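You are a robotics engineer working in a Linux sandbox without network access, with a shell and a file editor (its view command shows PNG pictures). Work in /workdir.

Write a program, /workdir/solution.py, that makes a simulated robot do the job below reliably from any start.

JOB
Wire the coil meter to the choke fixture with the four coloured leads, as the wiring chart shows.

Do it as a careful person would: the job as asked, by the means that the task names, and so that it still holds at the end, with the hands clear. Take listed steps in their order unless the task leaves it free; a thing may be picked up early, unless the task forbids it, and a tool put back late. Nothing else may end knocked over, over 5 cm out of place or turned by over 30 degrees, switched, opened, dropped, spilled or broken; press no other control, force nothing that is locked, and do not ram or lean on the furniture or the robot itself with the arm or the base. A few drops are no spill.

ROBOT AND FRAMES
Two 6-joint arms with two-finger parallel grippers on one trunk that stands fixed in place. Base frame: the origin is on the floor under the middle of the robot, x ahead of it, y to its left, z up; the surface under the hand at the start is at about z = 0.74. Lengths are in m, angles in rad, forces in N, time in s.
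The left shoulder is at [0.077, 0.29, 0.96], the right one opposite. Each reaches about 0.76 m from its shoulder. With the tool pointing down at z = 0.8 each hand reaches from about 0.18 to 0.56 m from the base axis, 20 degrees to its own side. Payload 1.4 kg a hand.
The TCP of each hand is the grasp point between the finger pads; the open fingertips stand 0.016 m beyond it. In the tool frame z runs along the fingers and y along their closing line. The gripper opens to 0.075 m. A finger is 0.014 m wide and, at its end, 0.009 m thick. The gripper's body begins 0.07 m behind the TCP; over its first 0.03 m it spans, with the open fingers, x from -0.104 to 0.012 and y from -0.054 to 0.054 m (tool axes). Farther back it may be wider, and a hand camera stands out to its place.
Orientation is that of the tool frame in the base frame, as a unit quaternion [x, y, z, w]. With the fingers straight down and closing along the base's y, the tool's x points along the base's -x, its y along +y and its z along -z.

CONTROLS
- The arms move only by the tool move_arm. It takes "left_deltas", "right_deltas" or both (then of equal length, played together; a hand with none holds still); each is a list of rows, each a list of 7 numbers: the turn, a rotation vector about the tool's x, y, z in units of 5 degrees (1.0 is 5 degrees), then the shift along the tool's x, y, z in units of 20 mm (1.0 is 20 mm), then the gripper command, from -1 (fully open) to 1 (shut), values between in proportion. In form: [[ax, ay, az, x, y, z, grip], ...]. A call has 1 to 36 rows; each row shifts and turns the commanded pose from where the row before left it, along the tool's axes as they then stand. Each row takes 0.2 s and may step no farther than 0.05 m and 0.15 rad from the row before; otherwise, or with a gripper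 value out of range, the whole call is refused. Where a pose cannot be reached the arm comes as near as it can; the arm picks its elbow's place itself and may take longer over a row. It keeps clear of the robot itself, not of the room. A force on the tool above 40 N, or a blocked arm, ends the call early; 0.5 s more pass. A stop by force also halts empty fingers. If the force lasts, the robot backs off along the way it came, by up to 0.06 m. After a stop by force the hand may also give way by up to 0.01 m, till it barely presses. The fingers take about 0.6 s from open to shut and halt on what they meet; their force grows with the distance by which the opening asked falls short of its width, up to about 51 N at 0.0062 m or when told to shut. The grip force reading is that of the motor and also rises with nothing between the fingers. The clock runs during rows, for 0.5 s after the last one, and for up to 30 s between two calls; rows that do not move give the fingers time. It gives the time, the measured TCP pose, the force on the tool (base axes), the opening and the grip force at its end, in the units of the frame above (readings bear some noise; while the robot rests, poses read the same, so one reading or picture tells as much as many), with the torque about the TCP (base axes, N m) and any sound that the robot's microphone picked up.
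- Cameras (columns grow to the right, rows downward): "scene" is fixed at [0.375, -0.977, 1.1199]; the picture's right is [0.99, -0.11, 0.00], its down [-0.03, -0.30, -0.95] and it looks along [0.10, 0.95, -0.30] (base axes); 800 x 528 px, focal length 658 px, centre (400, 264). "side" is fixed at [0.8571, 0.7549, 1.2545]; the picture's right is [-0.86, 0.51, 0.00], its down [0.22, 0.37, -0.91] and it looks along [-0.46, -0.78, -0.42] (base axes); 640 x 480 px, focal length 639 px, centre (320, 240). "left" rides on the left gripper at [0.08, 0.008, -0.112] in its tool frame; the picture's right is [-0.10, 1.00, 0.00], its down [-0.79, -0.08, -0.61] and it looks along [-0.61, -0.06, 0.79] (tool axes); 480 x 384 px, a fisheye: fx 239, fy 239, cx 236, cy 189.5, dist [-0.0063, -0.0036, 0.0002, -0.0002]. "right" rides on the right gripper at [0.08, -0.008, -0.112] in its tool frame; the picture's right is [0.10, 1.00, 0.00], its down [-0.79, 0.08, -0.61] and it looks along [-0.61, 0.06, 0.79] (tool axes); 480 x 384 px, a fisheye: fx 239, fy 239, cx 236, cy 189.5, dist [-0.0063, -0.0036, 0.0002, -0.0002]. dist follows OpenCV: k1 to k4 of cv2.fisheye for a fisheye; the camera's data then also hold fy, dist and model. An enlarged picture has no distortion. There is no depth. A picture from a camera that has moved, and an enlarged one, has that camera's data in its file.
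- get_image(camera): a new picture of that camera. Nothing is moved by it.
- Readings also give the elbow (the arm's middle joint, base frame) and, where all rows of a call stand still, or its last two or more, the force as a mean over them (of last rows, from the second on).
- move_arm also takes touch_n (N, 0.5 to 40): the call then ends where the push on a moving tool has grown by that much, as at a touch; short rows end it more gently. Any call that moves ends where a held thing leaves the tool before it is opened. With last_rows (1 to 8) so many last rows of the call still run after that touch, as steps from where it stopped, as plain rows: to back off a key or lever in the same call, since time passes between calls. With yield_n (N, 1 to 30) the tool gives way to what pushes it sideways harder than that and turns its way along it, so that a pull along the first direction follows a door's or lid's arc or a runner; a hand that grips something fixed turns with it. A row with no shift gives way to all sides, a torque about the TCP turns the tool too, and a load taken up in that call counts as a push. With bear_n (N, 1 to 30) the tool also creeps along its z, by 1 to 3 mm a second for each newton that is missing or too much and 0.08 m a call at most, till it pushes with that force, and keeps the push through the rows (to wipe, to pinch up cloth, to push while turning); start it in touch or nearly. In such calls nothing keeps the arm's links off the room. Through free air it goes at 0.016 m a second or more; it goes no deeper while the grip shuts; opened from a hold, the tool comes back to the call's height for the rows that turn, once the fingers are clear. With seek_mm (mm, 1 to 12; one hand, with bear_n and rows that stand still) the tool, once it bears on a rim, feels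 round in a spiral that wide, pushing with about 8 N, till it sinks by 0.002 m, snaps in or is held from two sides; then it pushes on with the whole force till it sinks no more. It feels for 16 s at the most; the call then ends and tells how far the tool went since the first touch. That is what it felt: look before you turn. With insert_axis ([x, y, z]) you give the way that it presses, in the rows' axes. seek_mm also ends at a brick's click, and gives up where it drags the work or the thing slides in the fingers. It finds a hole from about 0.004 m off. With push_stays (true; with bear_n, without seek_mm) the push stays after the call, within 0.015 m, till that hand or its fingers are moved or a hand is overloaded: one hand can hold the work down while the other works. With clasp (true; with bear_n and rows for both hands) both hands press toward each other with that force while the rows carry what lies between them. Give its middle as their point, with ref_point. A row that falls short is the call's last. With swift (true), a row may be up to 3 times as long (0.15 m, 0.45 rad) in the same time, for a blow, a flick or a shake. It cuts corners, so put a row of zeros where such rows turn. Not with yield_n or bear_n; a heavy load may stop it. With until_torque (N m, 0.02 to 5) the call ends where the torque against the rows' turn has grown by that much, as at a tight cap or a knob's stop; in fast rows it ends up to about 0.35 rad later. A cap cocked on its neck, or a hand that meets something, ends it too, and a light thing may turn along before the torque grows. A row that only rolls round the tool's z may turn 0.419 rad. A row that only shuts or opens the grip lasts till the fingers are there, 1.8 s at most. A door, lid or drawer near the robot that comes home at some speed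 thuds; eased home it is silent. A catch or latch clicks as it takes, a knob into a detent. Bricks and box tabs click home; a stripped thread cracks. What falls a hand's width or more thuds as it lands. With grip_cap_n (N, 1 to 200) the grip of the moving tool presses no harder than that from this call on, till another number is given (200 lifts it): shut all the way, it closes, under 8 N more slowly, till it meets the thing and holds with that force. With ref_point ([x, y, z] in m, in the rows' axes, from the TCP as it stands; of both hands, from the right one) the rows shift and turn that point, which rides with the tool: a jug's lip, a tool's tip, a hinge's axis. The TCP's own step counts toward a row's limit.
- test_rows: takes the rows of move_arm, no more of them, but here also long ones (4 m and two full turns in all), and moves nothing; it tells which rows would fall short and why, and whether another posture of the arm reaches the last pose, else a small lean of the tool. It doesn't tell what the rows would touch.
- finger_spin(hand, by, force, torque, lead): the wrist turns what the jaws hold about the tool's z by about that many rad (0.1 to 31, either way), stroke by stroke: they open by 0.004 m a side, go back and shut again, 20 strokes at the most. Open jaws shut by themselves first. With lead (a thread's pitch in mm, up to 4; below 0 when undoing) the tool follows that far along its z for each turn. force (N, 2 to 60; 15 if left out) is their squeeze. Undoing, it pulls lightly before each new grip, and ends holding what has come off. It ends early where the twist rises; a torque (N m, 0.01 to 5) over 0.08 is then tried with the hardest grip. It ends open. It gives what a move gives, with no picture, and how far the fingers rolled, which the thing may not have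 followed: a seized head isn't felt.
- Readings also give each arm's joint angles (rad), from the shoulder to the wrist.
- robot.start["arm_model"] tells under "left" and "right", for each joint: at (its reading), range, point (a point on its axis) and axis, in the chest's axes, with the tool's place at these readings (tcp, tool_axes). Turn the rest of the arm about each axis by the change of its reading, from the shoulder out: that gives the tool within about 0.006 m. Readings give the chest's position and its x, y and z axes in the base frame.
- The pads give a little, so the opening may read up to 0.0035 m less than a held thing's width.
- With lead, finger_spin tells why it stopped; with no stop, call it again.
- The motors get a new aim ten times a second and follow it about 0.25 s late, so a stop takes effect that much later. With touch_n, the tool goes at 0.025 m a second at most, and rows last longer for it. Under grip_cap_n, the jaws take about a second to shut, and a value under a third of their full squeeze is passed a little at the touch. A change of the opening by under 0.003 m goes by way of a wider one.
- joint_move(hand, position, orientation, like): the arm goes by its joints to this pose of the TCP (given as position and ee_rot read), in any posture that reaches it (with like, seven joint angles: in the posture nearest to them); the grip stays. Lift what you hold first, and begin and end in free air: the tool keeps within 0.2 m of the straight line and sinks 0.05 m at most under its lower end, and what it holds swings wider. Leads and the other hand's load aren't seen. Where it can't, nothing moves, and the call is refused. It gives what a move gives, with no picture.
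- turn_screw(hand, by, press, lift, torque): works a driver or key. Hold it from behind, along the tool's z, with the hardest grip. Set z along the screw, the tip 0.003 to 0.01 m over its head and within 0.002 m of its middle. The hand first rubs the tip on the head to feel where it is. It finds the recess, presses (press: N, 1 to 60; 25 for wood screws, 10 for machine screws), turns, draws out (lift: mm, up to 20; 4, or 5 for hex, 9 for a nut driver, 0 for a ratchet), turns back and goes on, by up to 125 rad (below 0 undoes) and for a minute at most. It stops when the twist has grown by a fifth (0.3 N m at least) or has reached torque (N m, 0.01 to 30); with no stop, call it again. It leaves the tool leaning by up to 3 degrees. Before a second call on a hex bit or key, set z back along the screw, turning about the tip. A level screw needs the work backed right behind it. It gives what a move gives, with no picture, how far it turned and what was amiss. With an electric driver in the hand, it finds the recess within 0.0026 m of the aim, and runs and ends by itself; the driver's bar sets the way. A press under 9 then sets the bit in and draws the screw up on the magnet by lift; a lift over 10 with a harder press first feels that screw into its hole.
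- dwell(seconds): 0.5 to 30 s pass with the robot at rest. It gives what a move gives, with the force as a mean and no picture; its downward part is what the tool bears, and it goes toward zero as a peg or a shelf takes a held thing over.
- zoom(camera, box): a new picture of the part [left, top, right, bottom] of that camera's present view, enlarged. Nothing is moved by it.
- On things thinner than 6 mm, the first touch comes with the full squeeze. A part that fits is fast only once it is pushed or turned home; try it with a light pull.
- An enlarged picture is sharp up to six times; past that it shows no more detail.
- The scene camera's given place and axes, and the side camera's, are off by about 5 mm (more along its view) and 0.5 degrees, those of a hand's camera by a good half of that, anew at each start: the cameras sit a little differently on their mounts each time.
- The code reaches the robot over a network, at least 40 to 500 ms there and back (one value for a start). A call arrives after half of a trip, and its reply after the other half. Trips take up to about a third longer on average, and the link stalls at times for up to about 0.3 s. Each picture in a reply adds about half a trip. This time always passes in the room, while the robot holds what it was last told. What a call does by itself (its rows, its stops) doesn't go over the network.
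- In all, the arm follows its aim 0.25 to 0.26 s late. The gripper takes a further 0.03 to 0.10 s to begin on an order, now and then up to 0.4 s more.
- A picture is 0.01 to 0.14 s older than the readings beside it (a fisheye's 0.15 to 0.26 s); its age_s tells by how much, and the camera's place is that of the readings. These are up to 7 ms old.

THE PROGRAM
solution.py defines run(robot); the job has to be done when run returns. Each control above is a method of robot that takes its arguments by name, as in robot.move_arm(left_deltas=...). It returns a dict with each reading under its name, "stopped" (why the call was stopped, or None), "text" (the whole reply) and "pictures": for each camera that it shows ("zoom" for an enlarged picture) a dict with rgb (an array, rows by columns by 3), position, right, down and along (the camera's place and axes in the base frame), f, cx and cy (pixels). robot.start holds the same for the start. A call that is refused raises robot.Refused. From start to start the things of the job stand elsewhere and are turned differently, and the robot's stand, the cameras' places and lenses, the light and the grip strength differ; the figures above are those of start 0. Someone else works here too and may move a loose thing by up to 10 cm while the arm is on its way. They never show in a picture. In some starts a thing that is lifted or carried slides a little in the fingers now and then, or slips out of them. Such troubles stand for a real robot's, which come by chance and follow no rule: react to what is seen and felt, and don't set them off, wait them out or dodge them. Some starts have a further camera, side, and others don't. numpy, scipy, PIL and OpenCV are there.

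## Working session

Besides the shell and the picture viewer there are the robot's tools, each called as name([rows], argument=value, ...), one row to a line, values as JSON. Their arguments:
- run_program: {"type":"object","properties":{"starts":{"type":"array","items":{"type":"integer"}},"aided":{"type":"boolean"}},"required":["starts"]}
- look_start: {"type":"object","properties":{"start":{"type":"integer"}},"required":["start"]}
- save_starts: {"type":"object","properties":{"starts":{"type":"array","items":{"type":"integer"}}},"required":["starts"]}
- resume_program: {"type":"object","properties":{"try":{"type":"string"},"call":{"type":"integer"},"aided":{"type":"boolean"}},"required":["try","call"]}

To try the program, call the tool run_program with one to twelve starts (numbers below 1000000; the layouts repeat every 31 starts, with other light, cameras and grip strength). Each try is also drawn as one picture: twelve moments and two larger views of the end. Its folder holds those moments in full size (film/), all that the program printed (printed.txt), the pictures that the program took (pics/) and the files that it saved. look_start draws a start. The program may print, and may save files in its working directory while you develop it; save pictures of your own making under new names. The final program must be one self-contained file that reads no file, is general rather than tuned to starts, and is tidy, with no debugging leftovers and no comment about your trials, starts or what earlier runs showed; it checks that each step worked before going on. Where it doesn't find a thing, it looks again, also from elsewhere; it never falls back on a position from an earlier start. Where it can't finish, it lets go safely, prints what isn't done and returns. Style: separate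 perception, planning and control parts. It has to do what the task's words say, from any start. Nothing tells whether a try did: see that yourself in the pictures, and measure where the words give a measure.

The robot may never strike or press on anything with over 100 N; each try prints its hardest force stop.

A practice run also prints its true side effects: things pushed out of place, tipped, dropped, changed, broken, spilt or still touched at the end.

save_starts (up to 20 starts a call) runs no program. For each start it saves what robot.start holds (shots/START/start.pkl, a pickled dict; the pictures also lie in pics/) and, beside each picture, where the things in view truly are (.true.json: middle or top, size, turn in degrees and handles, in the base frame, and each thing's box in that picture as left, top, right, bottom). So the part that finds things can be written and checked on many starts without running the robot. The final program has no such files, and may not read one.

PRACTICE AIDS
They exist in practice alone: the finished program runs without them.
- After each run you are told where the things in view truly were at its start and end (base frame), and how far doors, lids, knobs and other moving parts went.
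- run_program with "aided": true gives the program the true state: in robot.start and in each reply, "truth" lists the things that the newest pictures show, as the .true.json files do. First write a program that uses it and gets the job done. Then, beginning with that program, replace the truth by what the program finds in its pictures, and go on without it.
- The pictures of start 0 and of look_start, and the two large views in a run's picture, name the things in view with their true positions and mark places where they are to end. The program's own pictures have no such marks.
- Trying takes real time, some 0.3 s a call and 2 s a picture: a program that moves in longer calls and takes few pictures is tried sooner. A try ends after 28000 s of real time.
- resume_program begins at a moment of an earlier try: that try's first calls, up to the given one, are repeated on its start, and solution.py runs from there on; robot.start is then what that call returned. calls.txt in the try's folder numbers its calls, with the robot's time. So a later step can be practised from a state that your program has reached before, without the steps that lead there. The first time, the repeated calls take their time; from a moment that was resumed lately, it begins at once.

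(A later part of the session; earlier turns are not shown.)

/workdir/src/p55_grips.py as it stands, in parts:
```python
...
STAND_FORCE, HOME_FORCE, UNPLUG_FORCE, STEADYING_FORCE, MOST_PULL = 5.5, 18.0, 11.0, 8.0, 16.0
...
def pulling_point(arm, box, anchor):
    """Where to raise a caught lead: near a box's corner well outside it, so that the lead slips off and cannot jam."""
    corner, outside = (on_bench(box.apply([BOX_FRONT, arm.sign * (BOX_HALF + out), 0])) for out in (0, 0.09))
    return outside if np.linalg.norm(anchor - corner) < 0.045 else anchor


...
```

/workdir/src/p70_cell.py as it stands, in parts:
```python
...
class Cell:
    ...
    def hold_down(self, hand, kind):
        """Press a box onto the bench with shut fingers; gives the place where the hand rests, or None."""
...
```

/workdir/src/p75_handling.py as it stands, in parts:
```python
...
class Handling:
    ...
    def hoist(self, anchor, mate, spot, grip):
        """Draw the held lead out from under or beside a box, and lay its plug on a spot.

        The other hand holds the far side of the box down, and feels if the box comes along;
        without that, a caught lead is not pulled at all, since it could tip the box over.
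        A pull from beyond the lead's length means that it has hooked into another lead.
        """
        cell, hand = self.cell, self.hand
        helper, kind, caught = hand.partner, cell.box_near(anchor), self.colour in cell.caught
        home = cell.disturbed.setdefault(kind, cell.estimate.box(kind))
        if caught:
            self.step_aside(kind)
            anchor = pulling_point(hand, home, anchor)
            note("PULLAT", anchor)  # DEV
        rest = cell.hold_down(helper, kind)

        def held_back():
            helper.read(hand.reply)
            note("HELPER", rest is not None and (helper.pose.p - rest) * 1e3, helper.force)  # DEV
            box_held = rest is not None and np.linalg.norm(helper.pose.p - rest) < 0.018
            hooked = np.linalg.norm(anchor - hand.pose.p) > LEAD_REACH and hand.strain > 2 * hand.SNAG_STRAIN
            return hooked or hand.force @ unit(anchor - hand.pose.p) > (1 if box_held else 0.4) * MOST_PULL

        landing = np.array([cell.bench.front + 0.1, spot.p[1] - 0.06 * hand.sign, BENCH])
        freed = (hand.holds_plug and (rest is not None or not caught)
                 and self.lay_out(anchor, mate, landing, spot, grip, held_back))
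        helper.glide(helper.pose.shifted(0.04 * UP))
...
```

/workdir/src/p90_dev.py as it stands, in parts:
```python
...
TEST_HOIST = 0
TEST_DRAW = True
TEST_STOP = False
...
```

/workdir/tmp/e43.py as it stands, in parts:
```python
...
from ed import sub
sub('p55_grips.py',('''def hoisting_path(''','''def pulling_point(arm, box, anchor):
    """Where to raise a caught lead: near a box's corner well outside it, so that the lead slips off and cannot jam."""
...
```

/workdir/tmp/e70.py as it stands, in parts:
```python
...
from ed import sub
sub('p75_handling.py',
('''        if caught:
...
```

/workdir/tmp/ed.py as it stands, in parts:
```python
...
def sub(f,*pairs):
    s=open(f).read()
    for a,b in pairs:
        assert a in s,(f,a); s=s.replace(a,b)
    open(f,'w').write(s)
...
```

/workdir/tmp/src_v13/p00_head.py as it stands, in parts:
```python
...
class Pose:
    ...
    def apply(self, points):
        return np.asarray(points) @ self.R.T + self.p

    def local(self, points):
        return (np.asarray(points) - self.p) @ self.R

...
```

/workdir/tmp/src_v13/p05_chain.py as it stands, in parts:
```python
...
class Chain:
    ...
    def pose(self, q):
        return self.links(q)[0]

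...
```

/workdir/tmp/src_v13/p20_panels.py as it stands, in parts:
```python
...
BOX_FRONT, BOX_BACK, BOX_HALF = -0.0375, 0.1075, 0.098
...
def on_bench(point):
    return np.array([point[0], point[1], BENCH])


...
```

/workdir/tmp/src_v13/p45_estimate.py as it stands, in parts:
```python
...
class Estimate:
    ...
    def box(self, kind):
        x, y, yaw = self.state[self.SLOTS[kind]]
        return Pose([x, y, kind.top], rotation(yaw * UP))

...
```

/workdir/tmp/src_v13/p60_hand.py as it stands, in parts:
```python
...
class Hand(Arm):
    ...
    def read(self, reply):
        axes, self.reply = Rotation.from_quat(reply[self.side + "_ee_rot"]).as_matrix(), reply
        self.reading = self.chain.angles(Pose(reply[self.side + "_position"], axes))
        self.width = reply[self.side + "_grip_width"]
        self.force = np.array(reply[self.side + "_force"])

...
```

View /workdir/tmp/a.png

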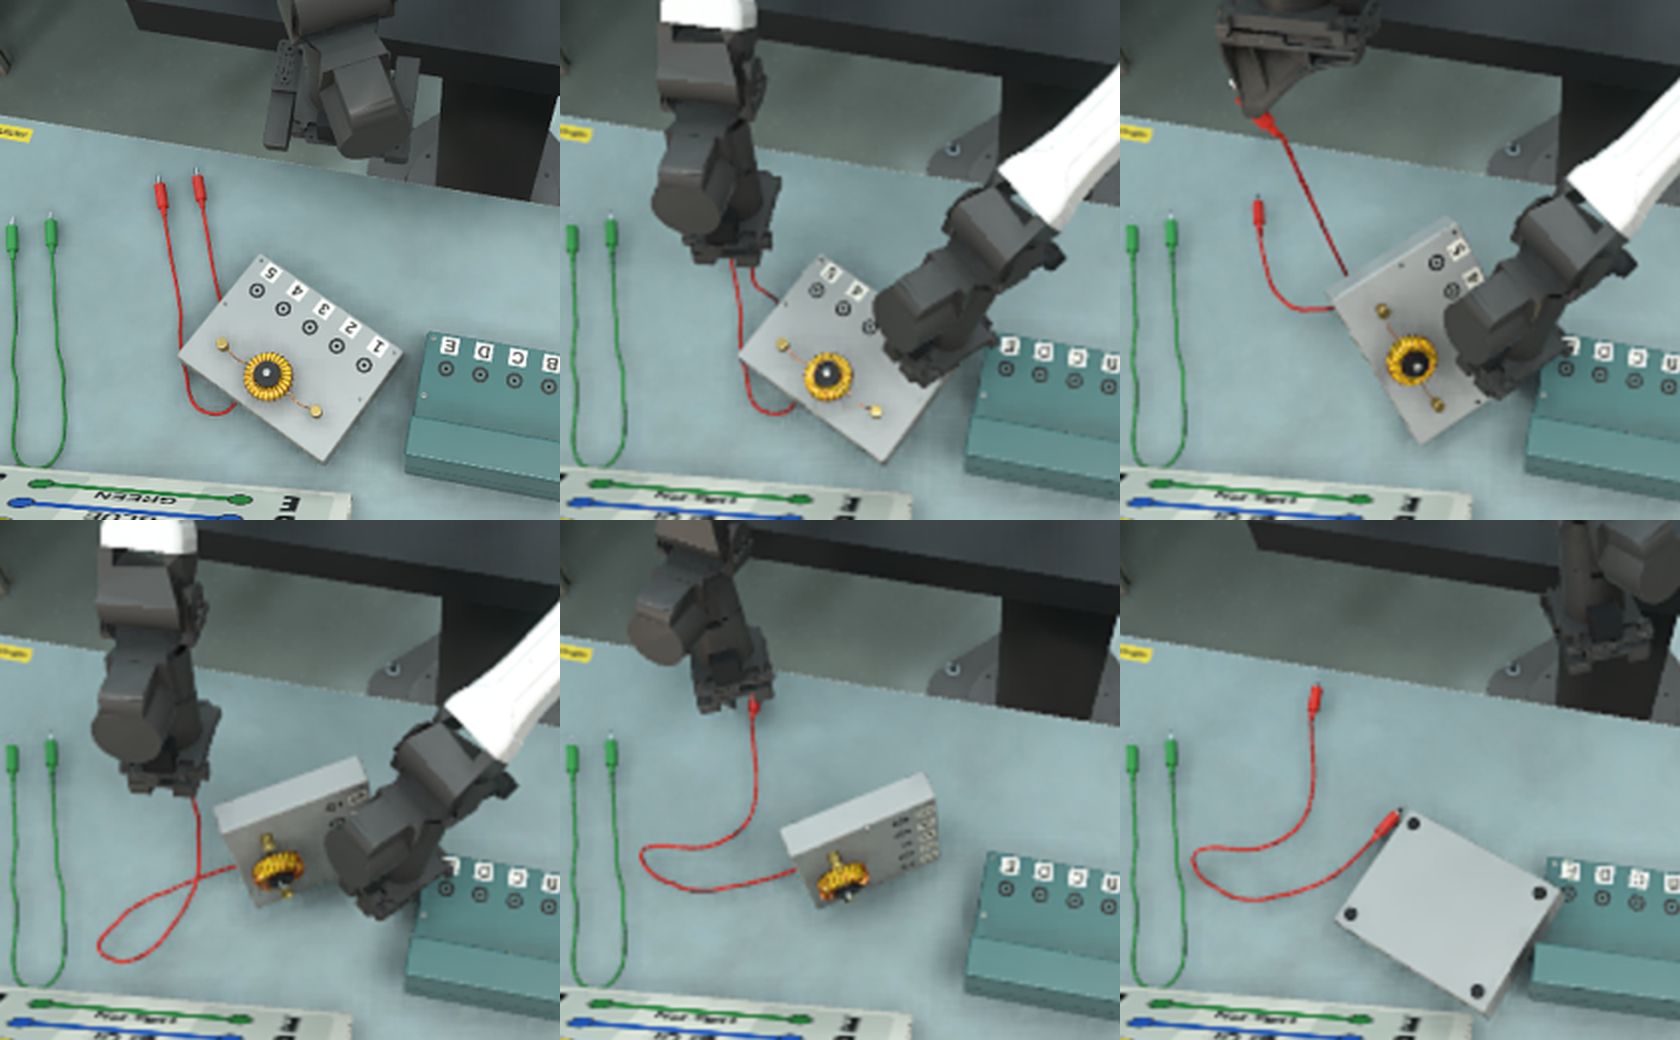

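```bash
cd /workdir; cat > tmp/helper2.py <<'E'
import glob,re,sys,numpy as np
for d in sorted(sum((glob.glob('runs/'+p) for p in sys.argv[1:]),[])):
    try: L=open(d+'/log.txt').read().split('\n')
    except: continue
    cur=None;out=[]
    for l in L:
        if ' DRAW ' in l or ' UNPLUG ' in l:
            cur=dict(what=l.split(' ',2)[2][:12],rows=[],snag=False,sign=0,pull='');out.append(cur);F=0
        if cur is None: continue
        if ' HOLD ' in l: cur['sign']=1 if 'HOLD right' in l else -1
        if ' PULLAT ' in l: cur['pull']=l.split(' ',3)[3]
        if ' TUG ' in l:
            v=re.findall(r'\[([^\]]*)\]',l); F=np.linalg.norm([float(x) for x in v[1].split()]); z=float(v[0].split()[2])
        if ' HELPER [' in l:
            v=re.findall(r'\[([^\]]*)\]',l); h=np.array([float(x) for x in v[0].split()]); cur['rows'].append((cur['sign']*h[1],np.linalg.norm(h),F,z))
        if ' SNAG ' in l and not cur.get('closed'): cur['snag']=True
        if ' EDGE ' in l or ' END ' in l: cur['closed']=True
    for c in out:
        if c['rows']:
            r=np.array(c['rows']); ret=np.maximum.accumulate(np.maximum(r[:,0],0))-r[:,0]; m=r[:,2]>6.4
            if m.any() and (r[m,1].max()>3 or len(sys.argv)==2): print(d[5:],int(d.split('start')[1])%31,c['what'][5:],'SNAG' if c['snag'] else 'ok','retreat',np.round(ret[m]).astype(int).tolist(),'drag %.0f maxF %.0f lastz %.2f'%(r[m,0].max(),r[:,2].max(),r[m,3][-1]),c['pull'])
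E
python tmp/helper2.py '03[4-8]*' '04[123]*'; grep -n 'BOX_FRONT\|BOX_HALF' src/p[012]*.py | head -4
```

```text
034_start107 14 blue [0 SNAG retreat [0, 0, 0, 0, 0, 4, 8, 10] drag 2 maxF 13 lastz 1.15 
034_start108 15 blue [0 ok retreat [0, 7, 7, 7, 7] drag -0 maxF 11 lastz 1.08 
034_start113 20 blue [0 ok retreat [0, 0, 19] drag 0 maxF 16 lastz 0.98 
034_start113 20 red [0. ok retreat [0, 0, 0, 4, 0, 1, 0] drag -0 maxF 12 lastz 1.21 
034_start117 24 green [ ok retreat [2] drag -2 maxF 9 lastz 0.99 
034_start97 4 red [0. ok retreat [0, 0, 5] drag -0 maxF 13 lastz 1.07 
036_start128 4 red [0. ok retreat [0, 0, 4, 9, 13, 13] drag 0 maxF 15 lastz 1.00 
036_start138 14 blue [0 SNAG retreat [0, 0, 0, 0, 0, 0, 0, 0, 0] drag 4 maxF 16 lastz 1.21 
036_start138 14 blue [0 ok retreat [0, 0, 0, 1] drag 1 maxF 14 lastz 1.27 
036_start139 15 blue [0 ok retreat [0, 0, 0, 0, 0] drag 3 maxF 12 lastz 1.09 
036_start144 20 blue [0 ok retreat [0, 0, 0, 0, 0, 0] drag 4 maxF 14 lastz 1.11 
036_start144 20 red [0. ok retreat [0, 0, 0, 0, 10] drag 0 maxF 14 lastz 1.09 
036_start148 24 green [ ok retreat [0, 0, 0] drag 5 maxF 11 lastz 1.05 
038_start159 4 red [0. ok retreat [0, 0, 0, 6, 11] drag -0 maxF 11 lastz 1.11 
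041_start106 13 blue [0 ok retreat [0, 0, 0, 0, 0, 0, 0, 0, 0] drag 6 maxF 15 lastz 1.24 
041_start13 13 blue [0 ok retreat [0, 0, 0, 0, 0, 0, 0, 0, 0] drag 3 maxF 13 lastz 1.25 
041_start137 13 blue [0 SNAG retreat [0, 0, 0, 0, 0, 12] drag 2 maxF 18 lastz 1.09 
041_start137 13 blue [0 ok retreat [0, 10] drag 0 maxF 13 lastz 1.06 
041_start137 13 blue [0 SNAG retreat [2, 10, 13, 19, 17] drag -2 maxF 17 lastz 1.23 
041_start168 13 blue [0 SNAG retreat [0, 0, 0, 1, 0, 13, 21, 21, 19] drag 1 maxF 17 lastz 1.23 
041_start44 13 blue [0 SNAG retreat [0, 0, 0, 0, 1, 11, 20, 21, 21] drag 2 maxF 19 lastz 1.23 
042_start107 14 blue [0 ok retreat [0, 0, 0, 0, 0, 0, 0, 0, 0, 1] drag 13 maxF 14 lastz 1.26 [0.423 0.304 0.740]
042_start137 13 blue [0 SNAG retreat [0, 0, 0, 0, 0, 12] drag 12 maxF 17 lastz 1.07 [0.420 0.210 0.740]
042_start137 13 blue [0 SNAG retreat [0, 5, 16] drag -0 maxF 21 lastz 1.10 [0.424 0.088 0.740]
042_start138 14 blue [0 ok retreat [0, 0, 0, 0, 0, 0, 0, 0, 0] drag 9 maxF 15 lastz 1.27 [0.422 0.305 0.740]
042_start168 13 blue [0 ok retreat [0, 0] drag 5 maxF 22 lastz 0.85 [0.416 0.212 0.740]
042_start75 13 blue [0 ok retreat [0, 0, 0, 0, 0, 0, 0, 7] drag 9 maxF 16 lastz 1.15 [0.419 0.209 0.740]
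043_start106 13 blue [0 ok retreat [0, 0, 0, 0, 0, 1, 0] drag 10 maxF 12 lastz 1.13 [0.420 0.209 0.740]
043_start137 13 blue [0 ok retreat [0, 0, 0, 0, 0] drag 9 maxF 13 lastz 1.01 [0.420 0.210 0.740]
043_start35 4 red [0. SNAG retreat [0, 0, 0, 5, 11, 14, 16] drag -0 maxF 13 lastz 1.22 [0.468 -0.272 0.740]
043_start45 14 blue [0 ok retreat [0, 0, 0, 0, 0, 0, 0, 0] drag 9 maxF 13 lastz 1.22 [0.425 0.304 0.740]
043_start46 15 blue [0 ok retreat [0, 0, 0, 0, 0, 0] drag 9 maxF 13 lastz 1.14 [0.416 0.304 0.740]
043_start51 20 blue [0 ok retreat [0, 0, 0, 0, 0, 0, 0, 3] drag 5 maxF 13 lastz 1.18 [0.424 0.257 0.740]
043_start51 20 red [0. ok retreat [0, 0, 3, 9, 2] drag -0 maxF 10 lastz 1.05 [0.400 -0.264 0.740]
043_start60 29 red [0. ok retreat [0, 0, 0, 0, 0] drag 4 maxF 11 lastz 1.15 [0.477 -0.300 0.740]
src/p20_panels.py:64:BOX_FRONT, BOX_BACK, BOX_HALF = -0.0375, 0.1075, 0.098
src/p20_panels.py:69:METER = BoxKind("meter", "ABCDE", BENCH + 0.048, 0.023, ((0.0675, -BOX_HALF, 0), (BOX_BACK, BOX_HALF, 0.06)))
src/p20_panels.py:85:    return on_bench(box.apply([np.clip(x, BOX_FRONT, BOX_BACK), np.clip(y, -BOX_HALF, BOX_HALF), 0]))
src/p20_panels.py:105:    middle, left = np.array([BOX_FRONT, 0, -kind.plate]), np.array([0.0, 1.0, 0.0])
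```

```bash
cd /workdir; cat > tmp/e71.py <<'E'
import sys
sys.path.insert(0,'/workdir/tmp')
from ed import sub
sub('p55_grips.py',
('''    """Where to raise a caught lead: near a box's corner well outside it, so that the lead slips off and cannot jam."""
    corner, outside = (on_bench(box.apply([BOX_FRONT, arm.sign * (BOX_HALF + out), 0])) for out in (0, 0.09))
    return outside if np.linalg.norm(anchor - corner) < 0.045 else anchor
''','''    """Where to raise a caught lead: near a box's side well outside it, so that the lead slips off the box's foot."""
    x, y, _ = box.local(anchor)
    outside = on_bench(box.apply([max(x, BOX_FRONT), arm.sign * (BOX_HALF + 0.1), 0]))
    return outside if arm.sign * y > BOX_HALF - 0.045 else anchor
'''))
sub('p75_handling.py',
('''        The other hand holds the far side of the box down, and feels if the box comes along;
''','''        The other hand holds the far side of the box down, and feels if the box slides or tilts;
'''),
('''        rest = cell.hold_down(helper, kind)

        def held_back():
            helper.read(hand.reply)
''','''        rest, shifts = cell.hold_down(helper, kind), []

        def box_gives():
            helper.read(hand.reply)
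            shifts.append(helper.pose.p - rest)
            tilted = max(hand.sign * (shift - shifts[-1])[1] for shift in shifts) > 0.011
            return tilted or np.linalg.norm(shifts[-1]) > 0.022

        def held_back():
            most = MOST_PULL * (0.4 if rest is None or box_gives() else 1)
'''),
('''            box_held = rest is not None and np.linalg.norm(helper.pose.p - rest) < 0.018
''',''),
('''> (1 if box_held else 0.4) * MOST_PULL''','''> most'''))
E
python tmp/e71.py && python tmp/build.py && sed -n '/def hoist(/,/return freed/p' src/p75_handling.py
```

```text
2887 lines
    def hoist(self, anchor, mate, spot, grip):
        """Draw the held lead out from under or beside a box, and lay its plug on a spot.

        The other hand holds the far side of the box down, and feels if the box slides or tilts;
        without that, a caught lead is not pulled at all, since it could tip the box over.
        A pull from beyond the lead's length means that it has hooked into another lead.
        """
        cell, hand = self.cell, self.hand
        helper, kind, caught = hand.partner, cell.box_near(anchor), self.colour in cell.caught
        home = cell.disturbed.setdefault(kind, cell.estimate.box(kind))
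        if caught:
            self.step_aside(kind)
            anchor = pulling_point(hand, home, anchor)
            note("PULLAT", anchor)  # DEV
        rest, shifts = cell.hold_down(helper, kind), []

        def box_gives():
            helper.read(hand.reply)
            shifts.append(helper.pose.p - rest)
            tilted = max(hand.sign * (shift - shifts[-1])[1] for shift in shifts) > 0.011
            return tilted or np.linalg.norm(shifts[-1]) > 0.022

        def held_back():
            most = MOST_PULL * (0.4 if rest is None or box_gives() else 1)
            note("HELPER", rest is not None and (helper.pose.p - rest) * 1e3, helper.force)  # DEV
            hooked = np.linalg.norm(anchor - hand.pose.p) > LEAD_REACH and hand.strain > 2 * hand.SNAG_STRAIN
            return hooked or hand.force @ unit(anchor - hand.pose.p) > most

        landing = np.array([cell.bench.front + 0.1, spot.p[1] - 0.06 * hand.sign, BENCH])
        freed = (hand.holds_plug and (rest is not None or not caught)
                 and self.lay_out(anchor, mate, landing, spot, grip, held_back))
        helper.glide(helper.pose.shifted(0.04 * UP))
        helper.opening = helper.WIDE
        if freed and mate is None:
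            self.keep_on_bench(landing, spot, grip)
        if freed and hand.force[2] < 5:
            hand.touch_down(grip_pose(spot, grip))
        self.let_go()
        cell.estimate.loosen()
        cell.locate_box(kind, [hand])
        return freed
```

run_program(starts=[35,128,159,66,97,49,32,36,44], aided=true)

```text
start 35: the program ran to its end; ended at 147 s after 87 calls; force stops 0; side effects: none; picture: runs/044_start35/film.png
truly, at the start (base frame, m): red lead middle [0.477, -0.286, 0.743]; red plug middle [0.328, -0.325, 0.746], turned -67.0 degrees; red plug middle [0.346, -0.366, 0.746], turned -67.0 degrees; yellow lead middle [0.489, 0.323, 0.743]; yellow plug middle [0.346, 0.381, 0.746], turned -104.0 degrees; yellow plug middle [0.336, 0.338, 0.746], turned -104.0 degrees; blue lead middle [0.524, 0.211, 0.743]; blue plug middle [0.379, 0.182, 0.746], turned -84.0 degrees; blue plug middle [0.384, 0.138, 0.746], turned -84.0 degrees; green lead middle [0.563, -0.447, 0.743]; green plug middle [0.413, -0.477, 0.746], turned -70.0 degrees; green plug middle [0.427, -0.518, 0.746], turned -70.0 degrees; choke fixture middle [0.512, -0.173, 0.772], turned -115.0 degrees; coil meter middle [0.537, 0.065, 0.794], turned -90.0 degrees
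truly, at the end (base frame, m): red lead middle [0.562, -0.459, 0.754]; red plug middle [0.364, -0.511, 0.751], turned 144.0 degrees; red plug middle [0.494, -0.43, 0.747], turned 103.0 degrees; yellow lead middle [0.489, 0.323, 0.743]; yellow plug middle [0.346, 0.381, 0.746], turned -104.0 degrees; yellow plug middle [0.336, 0.338, 0.746], turned -104.0 degrees; blue lead middle [0.524, 0.211, 0.743]; blue plug middle [0.379, 0.182, 0.746], turned -84.0 degrees; blue plug middle [0.384, 0.138, 0.746], turned -84.0 degrees; green lead middle [0.563, -0.445, 0.743]; green plug middle [0.413, -0.477, 0.747], turned -68.0 degrees; green plug middle [0.427, -0.519, 0.747], turned -71.0 degrees
fixture moved [-0.025 -0.     0.   ] 14 still caught []
Stopped early: test over
cpu 18

start 128: the program ran to its end; ended at 168 s after 86 calls; force stops 0; side effects: none; picture: runs/044_start128/film.png
truly, at the start (base frame, m): red lead middle [0.477, -0.286, 0.743]; red plug middle [0.328, -0.325, 0.746], turned -67.0 degrees; red plug middle [0.346, -0.366, 0.746], turned -67.0 degrees; yellow lead middle [0.489, 0.323, 0.743]; yellow plug middle [0.346, 0.381, 0.746], turned -104.0 degrees; yellow plug middle [0.336, 0.338, 0.746], turned -104.0 degrees; blue lead middle [0.524, 0.211, 0.743]; blue plug middle [0.379, 0.182, 0.746], turned -84.0 degrees; blue plug middle [0.384, 0.138, 0.746], turned -84.0 degrees; green lead middle [0.563, -0.447, 0.743]; green plug middle [0.413, -0.477, 0.746], turned -70.0 degrees; green plug middle [0.427, -0.518, 0.746], turned -70.0 degrees; choke fixture middle [0.512, -0.173, 0.772], turned -115.0 degrees; coil meter middle [0.537, 0.065, 0.794], turned -90.0 degrees
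truly, at the end (base frame, m): red lead middle [0.545, -0.474, 0.756]; red plug middle [0.367, -0.499, 0.747], turned -112.0 degrees; red plug middle [0.458, -0.425, 0.747], turned 90.0 degrees; yellow lead middle [0.489, 0.323, 0.743]; yellow plug middle [0.346, 0.381, 0.746], turned -104.0 degrees; yellow plug middle [0.336, 0.338, 0.746], turned -104.0 degrees; blue lead middle [0.524, 0.211, 0.743]; blue plug middle [0.379, 0.182, 0.746], turned -84.0 degrees; blue plug middle [0.384, 0.138, 0.746], turned -84.0 degrees; green lead middle [0.563, -0.446, 0.743]; green plug middle [0.412, -0.476, 0.747], turned -67.0 degrees; green plug middle [0.427, -0.518, 0.747], turned -70.0 degrees
fixture moved [-0.023 -0.001  0.   ] 13 still caught []
Stopped early: test over
cpu 17

start 159: the program ran to its end; ended at 142 s after 85 calls; force stops 0; side effects: none; picture: runs/044_start159/film.png
truly, at the start (base frame, m): red lead middle [0.477, -0.286, 0.743]; red plug middle [0.328, -0.325, 0.746], turned -67.0 degrees; red plug middle [0.346, -0.366, 0.746], turned -67.0 degrees; yellow lead middle [0.489, 0.323, 0.743]; yellow plug middle [0.346, 0.381, 0.746], turned -104.0 degrees; yellow plug middle [0.336, 0.338, 0.746], turned -104.0 degrees; blue lead middle [0.524, 0.211, 0.743]; blue plug middle [0.379, 0.182, 0.746], turned -84.0 degrees; blue plug middle [0.384, 0.138, 0.746], turned -84.0 degrees; green lead middle [0.563, -0.447, 0.743]; green plug middle [0.413, -0.477, 0.746], turned -70.0 degrees; green plug middle [0.427, -0.518, 0.746], turned -70.0 degrees; choke fixture middle [0.512, -0.173, 0.772], turned -115.0 degrees; coil meter middle [0.537, 0.065, 0.794], turned -90.0 degrees
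truly, at the end (base frame, m): red lead middle [0.545, -0.463, 0.747]; red plug middle [0.358, -0.508, 0.747], turned -99.0 degrees; red plug middle [0.453, -0.457, 0.747], turned 110.0 degrees; yellow lead middle [0.489, 0.323, 0.743]; yellow plug middle [0.346, 0.381, 0.746], turned -104.0 degrees; yellow plug middle [0.336, 0.338, 0.746], turned -104.0 degrees; blue lead middle [0.524, 0.211, 0.743]; blue plug middle [0.379, 0.182, 0.746], turned -84.0 degrees; blue plug middle [0.384, 0.138, 0.746], turned -84.0 degrees; green lead middle [0.564, -0.448, 0.743]; green plug middle [0.413, -0.477, 0.747], turned -75.0 degrees; green plug middle [0.428, -0.518, 0.747], turned -71.0 degrees
fixture moved [-0.027 -0.001  0.   ] 16 still caught []
Stopped early: test over
cpu 17

start 66: the program ran to its end; ended at 177 s after 85 calls; force stops 0; side effects: none; picture: runs/044_start66/film.png
truly, at the start (base frame, m): red lead middle [0.477, -0.286, 0.743]; red plug middle [0.328, -0.325, 0.746], turned -67.0 degrees; red plug middle [0.346, -0.366, 0.746], turned -67.0 degrees; yellow lead middle [0.489, 0.323, 0.743]; yellow plug middle [0.346, 0.381, 0.746], turned -104.0 degrees; yellow plug middle [0.336, 0.338, 0.746], turned -104.0 degrees; blue lead middle [0.524, 0.211, 0.743]; blue plug middle [0.379, 0.182, 0.746], turned -84.0 degrees; blue plug middle [0.384, 0.138, 0.746], turned -84.0 degrees; green lead middle [0.563, -0.447, 0.743]; green plug middle [0.413, -0.477, 0.746], turned -70.0 degrees; green plug middle [0.427, -0.518, 0.746], turned -70.0 degrees; choke fixture middle [0.512, -0.173, 0.772], turned -115.0 degrees; coil meter middle [0.537, 0.065, 0.794], turned -90.0 degrees
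truly, at the end (base frame, m): red lead middle [0.556, -0.452, 0.748]; red plug middle [0.358, -0.506, 0.747], turned -95.0 degrees; red plug middle [0.496, -0.436, 0.747], turned -49.0 degrees; yellow lead middle [0.489, 0.323, 0.743]; yellow plug middle [0.346, 0.381, 0.746], turned -104.0 degrees; yellow plug middle [0.336, 0.338, 0.746], turned -104.0 degrees; blue lead middle [0.524, 0.211, 0.743]; blue plug middle [0.379, 0.182, 0.746], turned -84.0 degrees; blue plug middle [0.384, 0.138, 0.746], turned -84.0 degrees; green lead middle [0.564, -0.447, 0.743]; green plug middle [0.412, -0.474, 0.747], turned -73.0 degrees; green plug middle [0.427, -0.518, 0.747], turned -70.0 degrees
fixture moved [-0.023 -0.001  0.   ] 13 still caught []
Stopped early: test over
cpu 17

start 97: the program ran to its end; ended at 145 s after 86 calls; force stops 0; side effects: none; picture: runs/044_start97/film.png
truly, at the start (base frame, m): red lead middle [0.477, -0.286, 0.743]; red plug middle [0.328, -0.325, 0.746], turned -67.0 degrees; red plug middle [0.346, -0.366, 0.746], turned -67.0 degrees; yellow lead middle [0.489, 0.323, 0.743]; yellow plug middle [0.346, 0.381, 0.746], turned -104.0 degrees; yellow plug middle [0.336, 0.338, 0.746], turned -104.0 degrees; blue lead middle [0.524, 0.211, 0.743]; blue plug middle [0.379, 0.182, 0.746], turned -84.0 degrees; blue plug middle [0.384, 0.138, 0.746], turned -84.0 degrees; green lead middle [0.563, -0.447, 0.743]; green plug middle [0.413, -0.477, 0.746], turned -70.0 degrees; green plug middle [0.427, -0.518, 0.746], turned -70.0 degrees; choke fixture middle [0.512, -0.173, 0.772], turned -115.0 degrees; coil meter middle [0.537, 0.065, 0.794], turned -90.0 degrees
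truly, at the end (base frame, m): red lead middle [0.546, -0.469, 0.753]; red plug middle [0.36, -0.497, 0.746], turned -114.0 degrees; red plug middle [0.475, -0.443, 0.747], turned 136.0 degrees; yellow lead middle [0.489, 0.323, 0.743]; yellow plug middle [0.346, 0.381, 0.746], turned -104.0 degrees; yellow plug middle [0.336, 0.338, 0.746], turned -104.0 degrees; blue lead middle [0.524, 0.211, 0.743]; blue plug middle [0.379, 0.182, 0.746], turned -84.0 degrees; blue plug middle [0.384, 0.138, 0.746], turned -84.0 degrees; green lead middle [0.563, -0.448, 0.743]; green plug middle [0.412, -0.478, 0.747], turned -74.0 degrees; green plug middle [0.427, -0.519, 0.747], turned -70.0 degrees
fixture moved [-0.026  0.001  0.   ] 15 still caught []
Stopped early: test over
cpu 18

start 49: the program ran to its end; ended at 153 s after 84 calls; force stops 0; side effects: none; picture: runs/044_start49/film.png
truly, at the start (base frame, m): red lead middle [0.431, -0.35, 0.743]; red plug middle [0.278, -0.331, 0.746], turned -89.0 degrees; red plug middle [0.279, -0.375, 0.746], turned -89.0 degrees; yellow lead middle [0.457, 0.415, 0.743]; yellow plug middle [0.306, 0.383, 0.746], turned -70.0 degrees; yellow plug middle [0.321, 0.342, 0.746], turned -70.0 degrees; blue lead middle [0.555, 0.183, 0.743]; blue plug middle [0.433, 0.277, 0.746], turned -120.0 degrees; blue plug middle [0.411, 0.24, 0.746], turned -120.0 degrees; green lead middle [0.416, -0.523, 0.743]; green plug middle [0.296, -0.426, 0.746], turned -121.0 degrees; green plug middle [0.274, -0.464, 0.746], turned -121.0 degrees; coil meter middle [0.487, 0.065, 0.794], turned -90.0 degrees; choke fixture middle [0.471, -0.163, 0.771], turned -103.0 degrees
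truly, at the end (base frame, m): red lead middle [0.431, -0.35, 0.743]; red plug middle [0.278, -0.331, 0.746], turned -89.0 degrees; red plug middle [0.279, -0.375, 0.746], turned -89.0 degrees; yellow lead middle [0.457, 0.415, 0.743]; yellow plug middle [0.306, 0.383, 0.746], turned -70.0 degrees; yellow plug middle [0.321, 0.342, 0.746], turned -70.0 degrees; blue lead middle [0.489, 0.274, 0.75]; blue plug middle [0.387, 0.188, 0.747], turned 98.0 degrees; blue plug middle [0.329, 0.301, 0.747], turned -64.0 degrees; green lead middle [0.416, -0.523, 0.743]; green plug middle [0.296, -0.426, 0.746], turned -121.0 degrees; green plug middle [0.274, -0.464, 0.746], turned -121.0 degrees
meter moved [ 0.    -0.001  0.   ] 0 still caught []
Stopped early: test over
cpu 16

start 32: the program ran to its end; ended at 164 s after 83 calls; force stops 0; side effects: none; picture: runs/044_start32/film.png
truly, at the start (base frame, m): red lead middle [0.541, -0.327, 0.743]; red plug middle [0.385, -0.308, 0.746], turned -77.0 degrees; red plug middle [0.396, -0.351, 0.746], turned -77.0 degrees; yellow lead middle [0.566, 0.347, 0.743]; yellow plug middle [0.425, 0.414, 0.746], turned -101.0 degrees; yellow plug middle [0.417, 0.37, 0.746], turned -101.0 degrees; blue lead middle [0.551, 0.16, 0.743]; blue plug middle [0.429, 0.255, 0.746], turned -120.0 degrees; blue plug middle [0.407, 0.216, 0.746], turned -120.0 degrees; green lead middle [0.456, -0.467, 0.743]; green plug middle [0.305, -0.439, 0.746], turned -92.0 degrees; green plug middle [0.303, -0.482, 0.746], turned -92.0 degrees; choke fixture middle [0.429, -0.162, 0.771], turned -96.0 degrees; coil meter middle [0.487, 0.065, 0.794], turned -90.0 degrees; wiring chart middle [0.724, -0.178, 0.873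], turned -80.0 degrees
truly, at the end (base frame, m): red lead middle [0.541, -0.327, 0.743]; red plug middle [0.385, -0.308, 0.746], turned -77.0 degrees; red plug middle [0.396, -0.351, 0.746], turned -77.0 degrees; yellow lead middle [0.526, 0.361, 0.743]; yellow plug middle [0.366, 0.376, 0.747], turned -83.0 degrees; yellow plug middle [0.383, 0.35, 0.747], turned -96.0 degrees; blue lead middle [0.426, 0.31, 0.756]; blue plug middle [0.3, 0.255, 0.747], turned -70.0 degrees; blue plug middle [0.334, 0.426, 0.747], turned -108.0 degrees; green lead middle [0.456, -0.467, 0.743]; green plug middle [0.305, -0.439, 0.746], turned -92.0 degrees; green plug middle [0.303, -0.482, 0.746], turned -92.0 degrees; choke fixture middle [0.429, -0.162, 0.771], turned -96.0 degrees
meter moved [-0.005  0.004  0.   ] 5 still caught []
Stopped early: test over
cpu 17

start 36: the program ran to its end; ended at 148 s after 85 calls; force stops 0; side effects: none; picture: runs/044_start36/film.png
truly, at the start (base frame, m): red lead middle [0.484, -0.253, 0.743]; red plug middle [0.331, -0.233, 0.746], turned -90.0 degrees; red plug middle [0.331, -0.277, 0.746], turned -90.0 degrees; yellow lead middle [0.496, 0.419, 0.743]; yellow plug middle [0.346, 0.455, 0.746], turned -95.0 degrees; yellow plug middle [0.342, 0.411, 0.746], turned -95.0 degrees; blue lead middle [0.488, 0.25, 0.743]; blue plug middle [0.339, 0.233, 0.746], turned -85.0 degrees; blue plug middle [0.343, 0.189, 0.746], turned -85.0 degrees; green lead middle [0.492, -0.372, 0.743]; green plug middle [0.344, -0.329, 0.746], turned -98.0 degrees; green plug middle [0.338, -0.372, 0.746], turned -98.0 degrees; choke fixture middle [0.492, -0.121, 0.772], turned -104.0 degrees; coil meter middle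 [0.537, 0.115, 0.794], turned -90.0 degrees
truly, at the end (base frame, m): red lead middle [0.537, -0.451, 0.754]; red plug middle [0.372, -0.442, 0.746], turned -133.0 degrees; red plug middle [0.457, -0.351, 0.747], turned 79.0 degrees; yellow lead middle [0.496, 0.419, 0.743]; yellow plug middle [0.346, 0.455, 0.746], turned -95.0 degrees; yellow plug middle [0.342, 0.411, 0.746], turned -95.0 degrees; blue lead middle [0.488, 0.25, 0.743]; blue plug middle [0.339, 0.233, 0.746], turned -85.0 degrees; blue plug middle [0.343, 0.189, 0.746], turned -85.0 degrees; green lead middle [0.492, -0.372, 0.743]; green plug middle [0.344, -0.329, 0.747], turned -98.0 degrees; green plug middle [0.338, -0.372, 0.747], turned -98.0 degrees
fixture moved [-0.007  0.005  0.   ] 1 still caught []
Stopped early: test over
cpu 17

start 44: the program ran to its end; ended at 151 s after 86 calls; force stops 0; side effects: none; picture: runs/044_start44/film.png
truly, at the start (base frame, m): red lead middle [0.57, -0.467, 0.743]; red plug middle [0.432, -0.397, 0.746], turned -109.0 degrees; red plug middle [0.42, -0.44, 0.746], turned -106.0 degrees; yellow lead middle [0.571, 0.3, 0.743]; yellow plug middle [0.444, 0.391, 0.746], turned -109.0 degrees; yellow plug middle [0.43, 0.35, 0.746], turned -109.0 degrees; blue lead middle [0.45, 0.123, 0.743]; blue plug middle [0.301, 0.081, 0.746], turned -66.0 degrees; blue plug middle [0.319, 0.041, 0.746], turned -66.0 degrees; green lead middle [0.565, -0.531, 0.743]; green plug middle [0.417, -0.494, 0.746], turned -97.0 degrees; green plug middle [0.411, -0.537, 0.746], turned -96.0 degrees; choke fixture middle [0.43, -0.216, 0.771], turned -90.0 degrees; coil meter middle [0.488, 0.015, 0.794], turned -90.0 degrees
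truly, at the end (base frame, m): red lead middle [0.57, -0.467, 0.743]; red plug middle [0.432, -0.397, 0.746], turned -109.0 degrees; red plug middle [0.42, -0.44, 0.746], turned -106.0 degrees; yellow lead middle [0.554, 0.297, 0.743]; yellow plug middle [0.444, 0.392, 0.747], turned -107.0 degrees; yellow plug middle [0.394, 0.332, 0.747], turned -101.0 degrees; blue lead middle [0.445, 0.256, 0.755]; blue plug middle [0.551, 0.174, 0.747], turned -10.0 degrees; blue plug middle [0.333, 0.37, 0.747], turned -122.0 degrees; green lead middle [0.565, -0.531, 0.743]; green plug middle [0.417, -0.494, 0.746], turned -97.0 degrees; green plug middle [0.411, -0.537, 0.746], turned -96.0 degrees; choke fixture middle [0.43, -0.216, 0.771], turned -90.0 degrees
meter moved [0.014 0.007 0.   ] 8 still caught []
Stopped early: test over
cpu 18
```

```bash
cd /workdir; python tmp/helper2.py '044*'; grep -c thud runs/044*/log.txt
```

```text
044_start128 4 red [0. ok retreat [0, 0, 0] drag -0 maxF 8 lastz 1.00 [0.426 -0.360 0.740]
044_start159 4 red [0. ok retreat [0, 0, 1, 2, 1, 2] drag -0 maxF 8 lastz 1.08 [0.427 -0.358 0.740]
044_start32 1 blue [0 ok retreat [0, 0, 0, 0, 0] drag -0 maxF 11 lastz 1.05 [0.493 0.260 0.740]
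044_start35 4 red [0. ok retreat [0, 0, 1, 0] drag -0 maxF 9 lastz 1.12 [0.425 -0.361 0.740]
044_start36 5 red [0. ok retreat [0] drag 0 maxF 7 lastz 0.94 [0.498 -0.315 0.740]
044_start44 13 blue [0 ok retreat [0, 0, 0, 0, 0, 0, 0, 0, 0] drag 10 maxF 14 lastz 1.21 [0.422 0.218 0.740]
044_start49 18 blue [0 ok retreat [0, 0, 0] drag 0 maxF 9 lastz 0.98 [0.554 0.254 0.740]
044_start66 4 red [0. ok retreat [0, 0, 0, 1, 1, 1, 1] drag 0 maxF 9 lastz 1.22 [0.427 -0.359 0.740]
044_start97 4 red [0. ok retreat [0, 0, 0, 0, 0, 0] drag -0 maxF 11 lastz 1.16 [0.421 -0.361 0.740]
runs/044_start128/log.txt:0
runs/044_start159/log.txt:0
runs/044_start32/log.txt:0
runs/044_start35/log.txt:0
runs/044_start36/log.txt:0
runs/044_start44/log.txt:0
runs/044_start49/log.txt:0
runs/044_start66/log.txt:0
runs/044_start97/log.txt:0
```

```bash
cd /workdir; sed -i 's/^TEST_DRAW = True/TEST_DRAW = False/' src/p90_dev.py; python tmp/build.py final; python tmp/lint.py | grep -v '^word'; python -c "import ast;ast.parse(open('solution.py').read())"; cp solution.py tmp/final_v14.py; rm -rf tmp/src_v14; cp -r src tmp/src_v14; diff tmp/final_v13.py solution.py; grep -n 'DEV\|note(\|open(\|pickle\|truth' solution.py
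```

```text
2721 lines
undefined set()
2 Geometry
2 Geometry: the arm's joints
2 Perception: pictures
2 Perception: letters and digits
2 Perception: the meter and the fixture
2 Perception: the fingers
2 Perception: the plugs
2 Perception: the wiring chart
2 Perception: where the hands and the boxes truly are
2 Planning: room for the hands
2 Planning: taking, turning over and plugging in
2 Control: one hand
2 Control: looking and getting about
2 Control: taking and laying down
2 Control: plugging in
2 Control: the job
[]
1443a1444,1450
> def pulling_point(arm, box, anchor):
>     """Where to raise a caught lead: near a box's side well outside it, so that the lead slips off the box's foot."""
>     x, y, _ = box.local(anchor)
>     outside = on_bench(box.apply([max(x, BOX_FRONT), arm.sign * (BOX_HALF + 0.1), 0]))
>     return outside if arm.sign * y > BOX_HALF - 0.045 else anchor
> 
> 
1919c1926
<         """Press a box onto the bench with shut fingers; gives the place where the hand rests."""
---
>         """Press a box onto the bench with shut fingers; gives the place where the hand rests, or None."""
1924,1929c1931
<         if tool and self.cross(hand, tool.shifted(0.08 * UP)) and self.measure(hand, kind):
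<             tool, hand.opening = steadying() or tool, 0
<             hand.glide(tool.shifted(0.015 * UP))
<             hand.touch_down(tool)
<             hand.press(hand.pose.apply([0, 0, FINGERTIP]), [(0, STEADYING_FORCE)])
<         else:
---
>         if not (tool and self.cross(hand, tool.shifted(0.08 * UP)) and self.measure(hand, kind)):
1930a1933,1937
>             return None
>         tool, hand.opening = steadying() or tool, 0
>         hand.glide(tool.shifted(0.015 * UP))
>         hand.touch_down(tool)
>         hand.press(hand.pose.apply([0, 0, FINGERTIP]), [(0, STEADYING_FORCE)])
2218a2226,2235
>     def step_aside(self, kind):
>         """Move the held plug towards this hand's side until the other hand has room to hold a box down."""
>         hand, room, box = self.hand, self.cell.room(), self.cell.estimate.box(kind)
>         for _ in range(4):
>             step = hand.pose.shifted([0, 0.025 * hand.sign, 0.012])
>             if steadying_pose(hand.partner, room, box, hand.pose) or room.clearance(step, hand.width) < 0.003:
>                 break
>             if not hand.carry(hand.line(hand.pose, step)):
>                 break
> 
2222c2239,2240
<         The other hand holds the far side of the box down, and feels if the box comes along.
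---
>         The other hand holds the far side of the box down, and feels if the box slides or tilts;
>         without that, a caught lead is not pulled at all, since it could tip the box over.
2226,2228c2244,2249
<         helper, kind = hand.partner, cell.box_near(anchor)
<         rest = cell.hold_down(helper, kind)
<         cell.disturbed.setdefault(kind, cell.estimate.box(kind))
---
>         helper, kind, caught = hand.partner, cell.box_near(anchor), self.colour in cell.caught
>         home = cell.disturbed.setdefault(kind, cell.estimate.box(kind))
>         if caught:
>             self.step_aside(kind)
>             anchor = pulling_point(hand, home, anchor)
>         rest, shifts = cell.hold_down(helper, kind), []
2230c2251
<         def held_back():
---
>         def box_gives():
2232c2253,2258
<             box_moved = np.linalg.norm(helper.pose.p - rest) > 0.025
---
>             shifts.append(helper.pose.p - rest)
>             tilted = max(hand.sign * (shift - shifts[-1])[1] for shift in shifts) > 0.011
>             return tilted or np.linalg.norm(shifts[-1]) > 0.022
> 
>         def held_back():
>             most = MOST_PULL * (0.4 if rest is None or box_gives() else 1)
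2234c2260
<             return hooked or hand.force @ unit(anchor - hand.pose.p) > (0.4 if box_moved else 1) * MOST_PULL
---
>             return hooked or hand.force @ unit(anchor - hand.pose.p) > most
2237c2263,2264
<         freed = self.lay_out(anchor, mate, landing, spot, grip, held_back)
---
>         freed = (hand.holds_plug and (rest is not None or not caught)
>                  and self.lay_out(anchor, mate, landing, spot, grip, held_back))
2242c2269
<         if freed:
---
>         if freed and hand.force[2] < 5:
2541c2568
<             elif pick.arm.snagged:
---
>             else:
1327:def in_the_open(arms, room, track):
2663:            open_ends = sum(in_the_open(cell.hands, cell.room(colour), track) for track in tracks)
```

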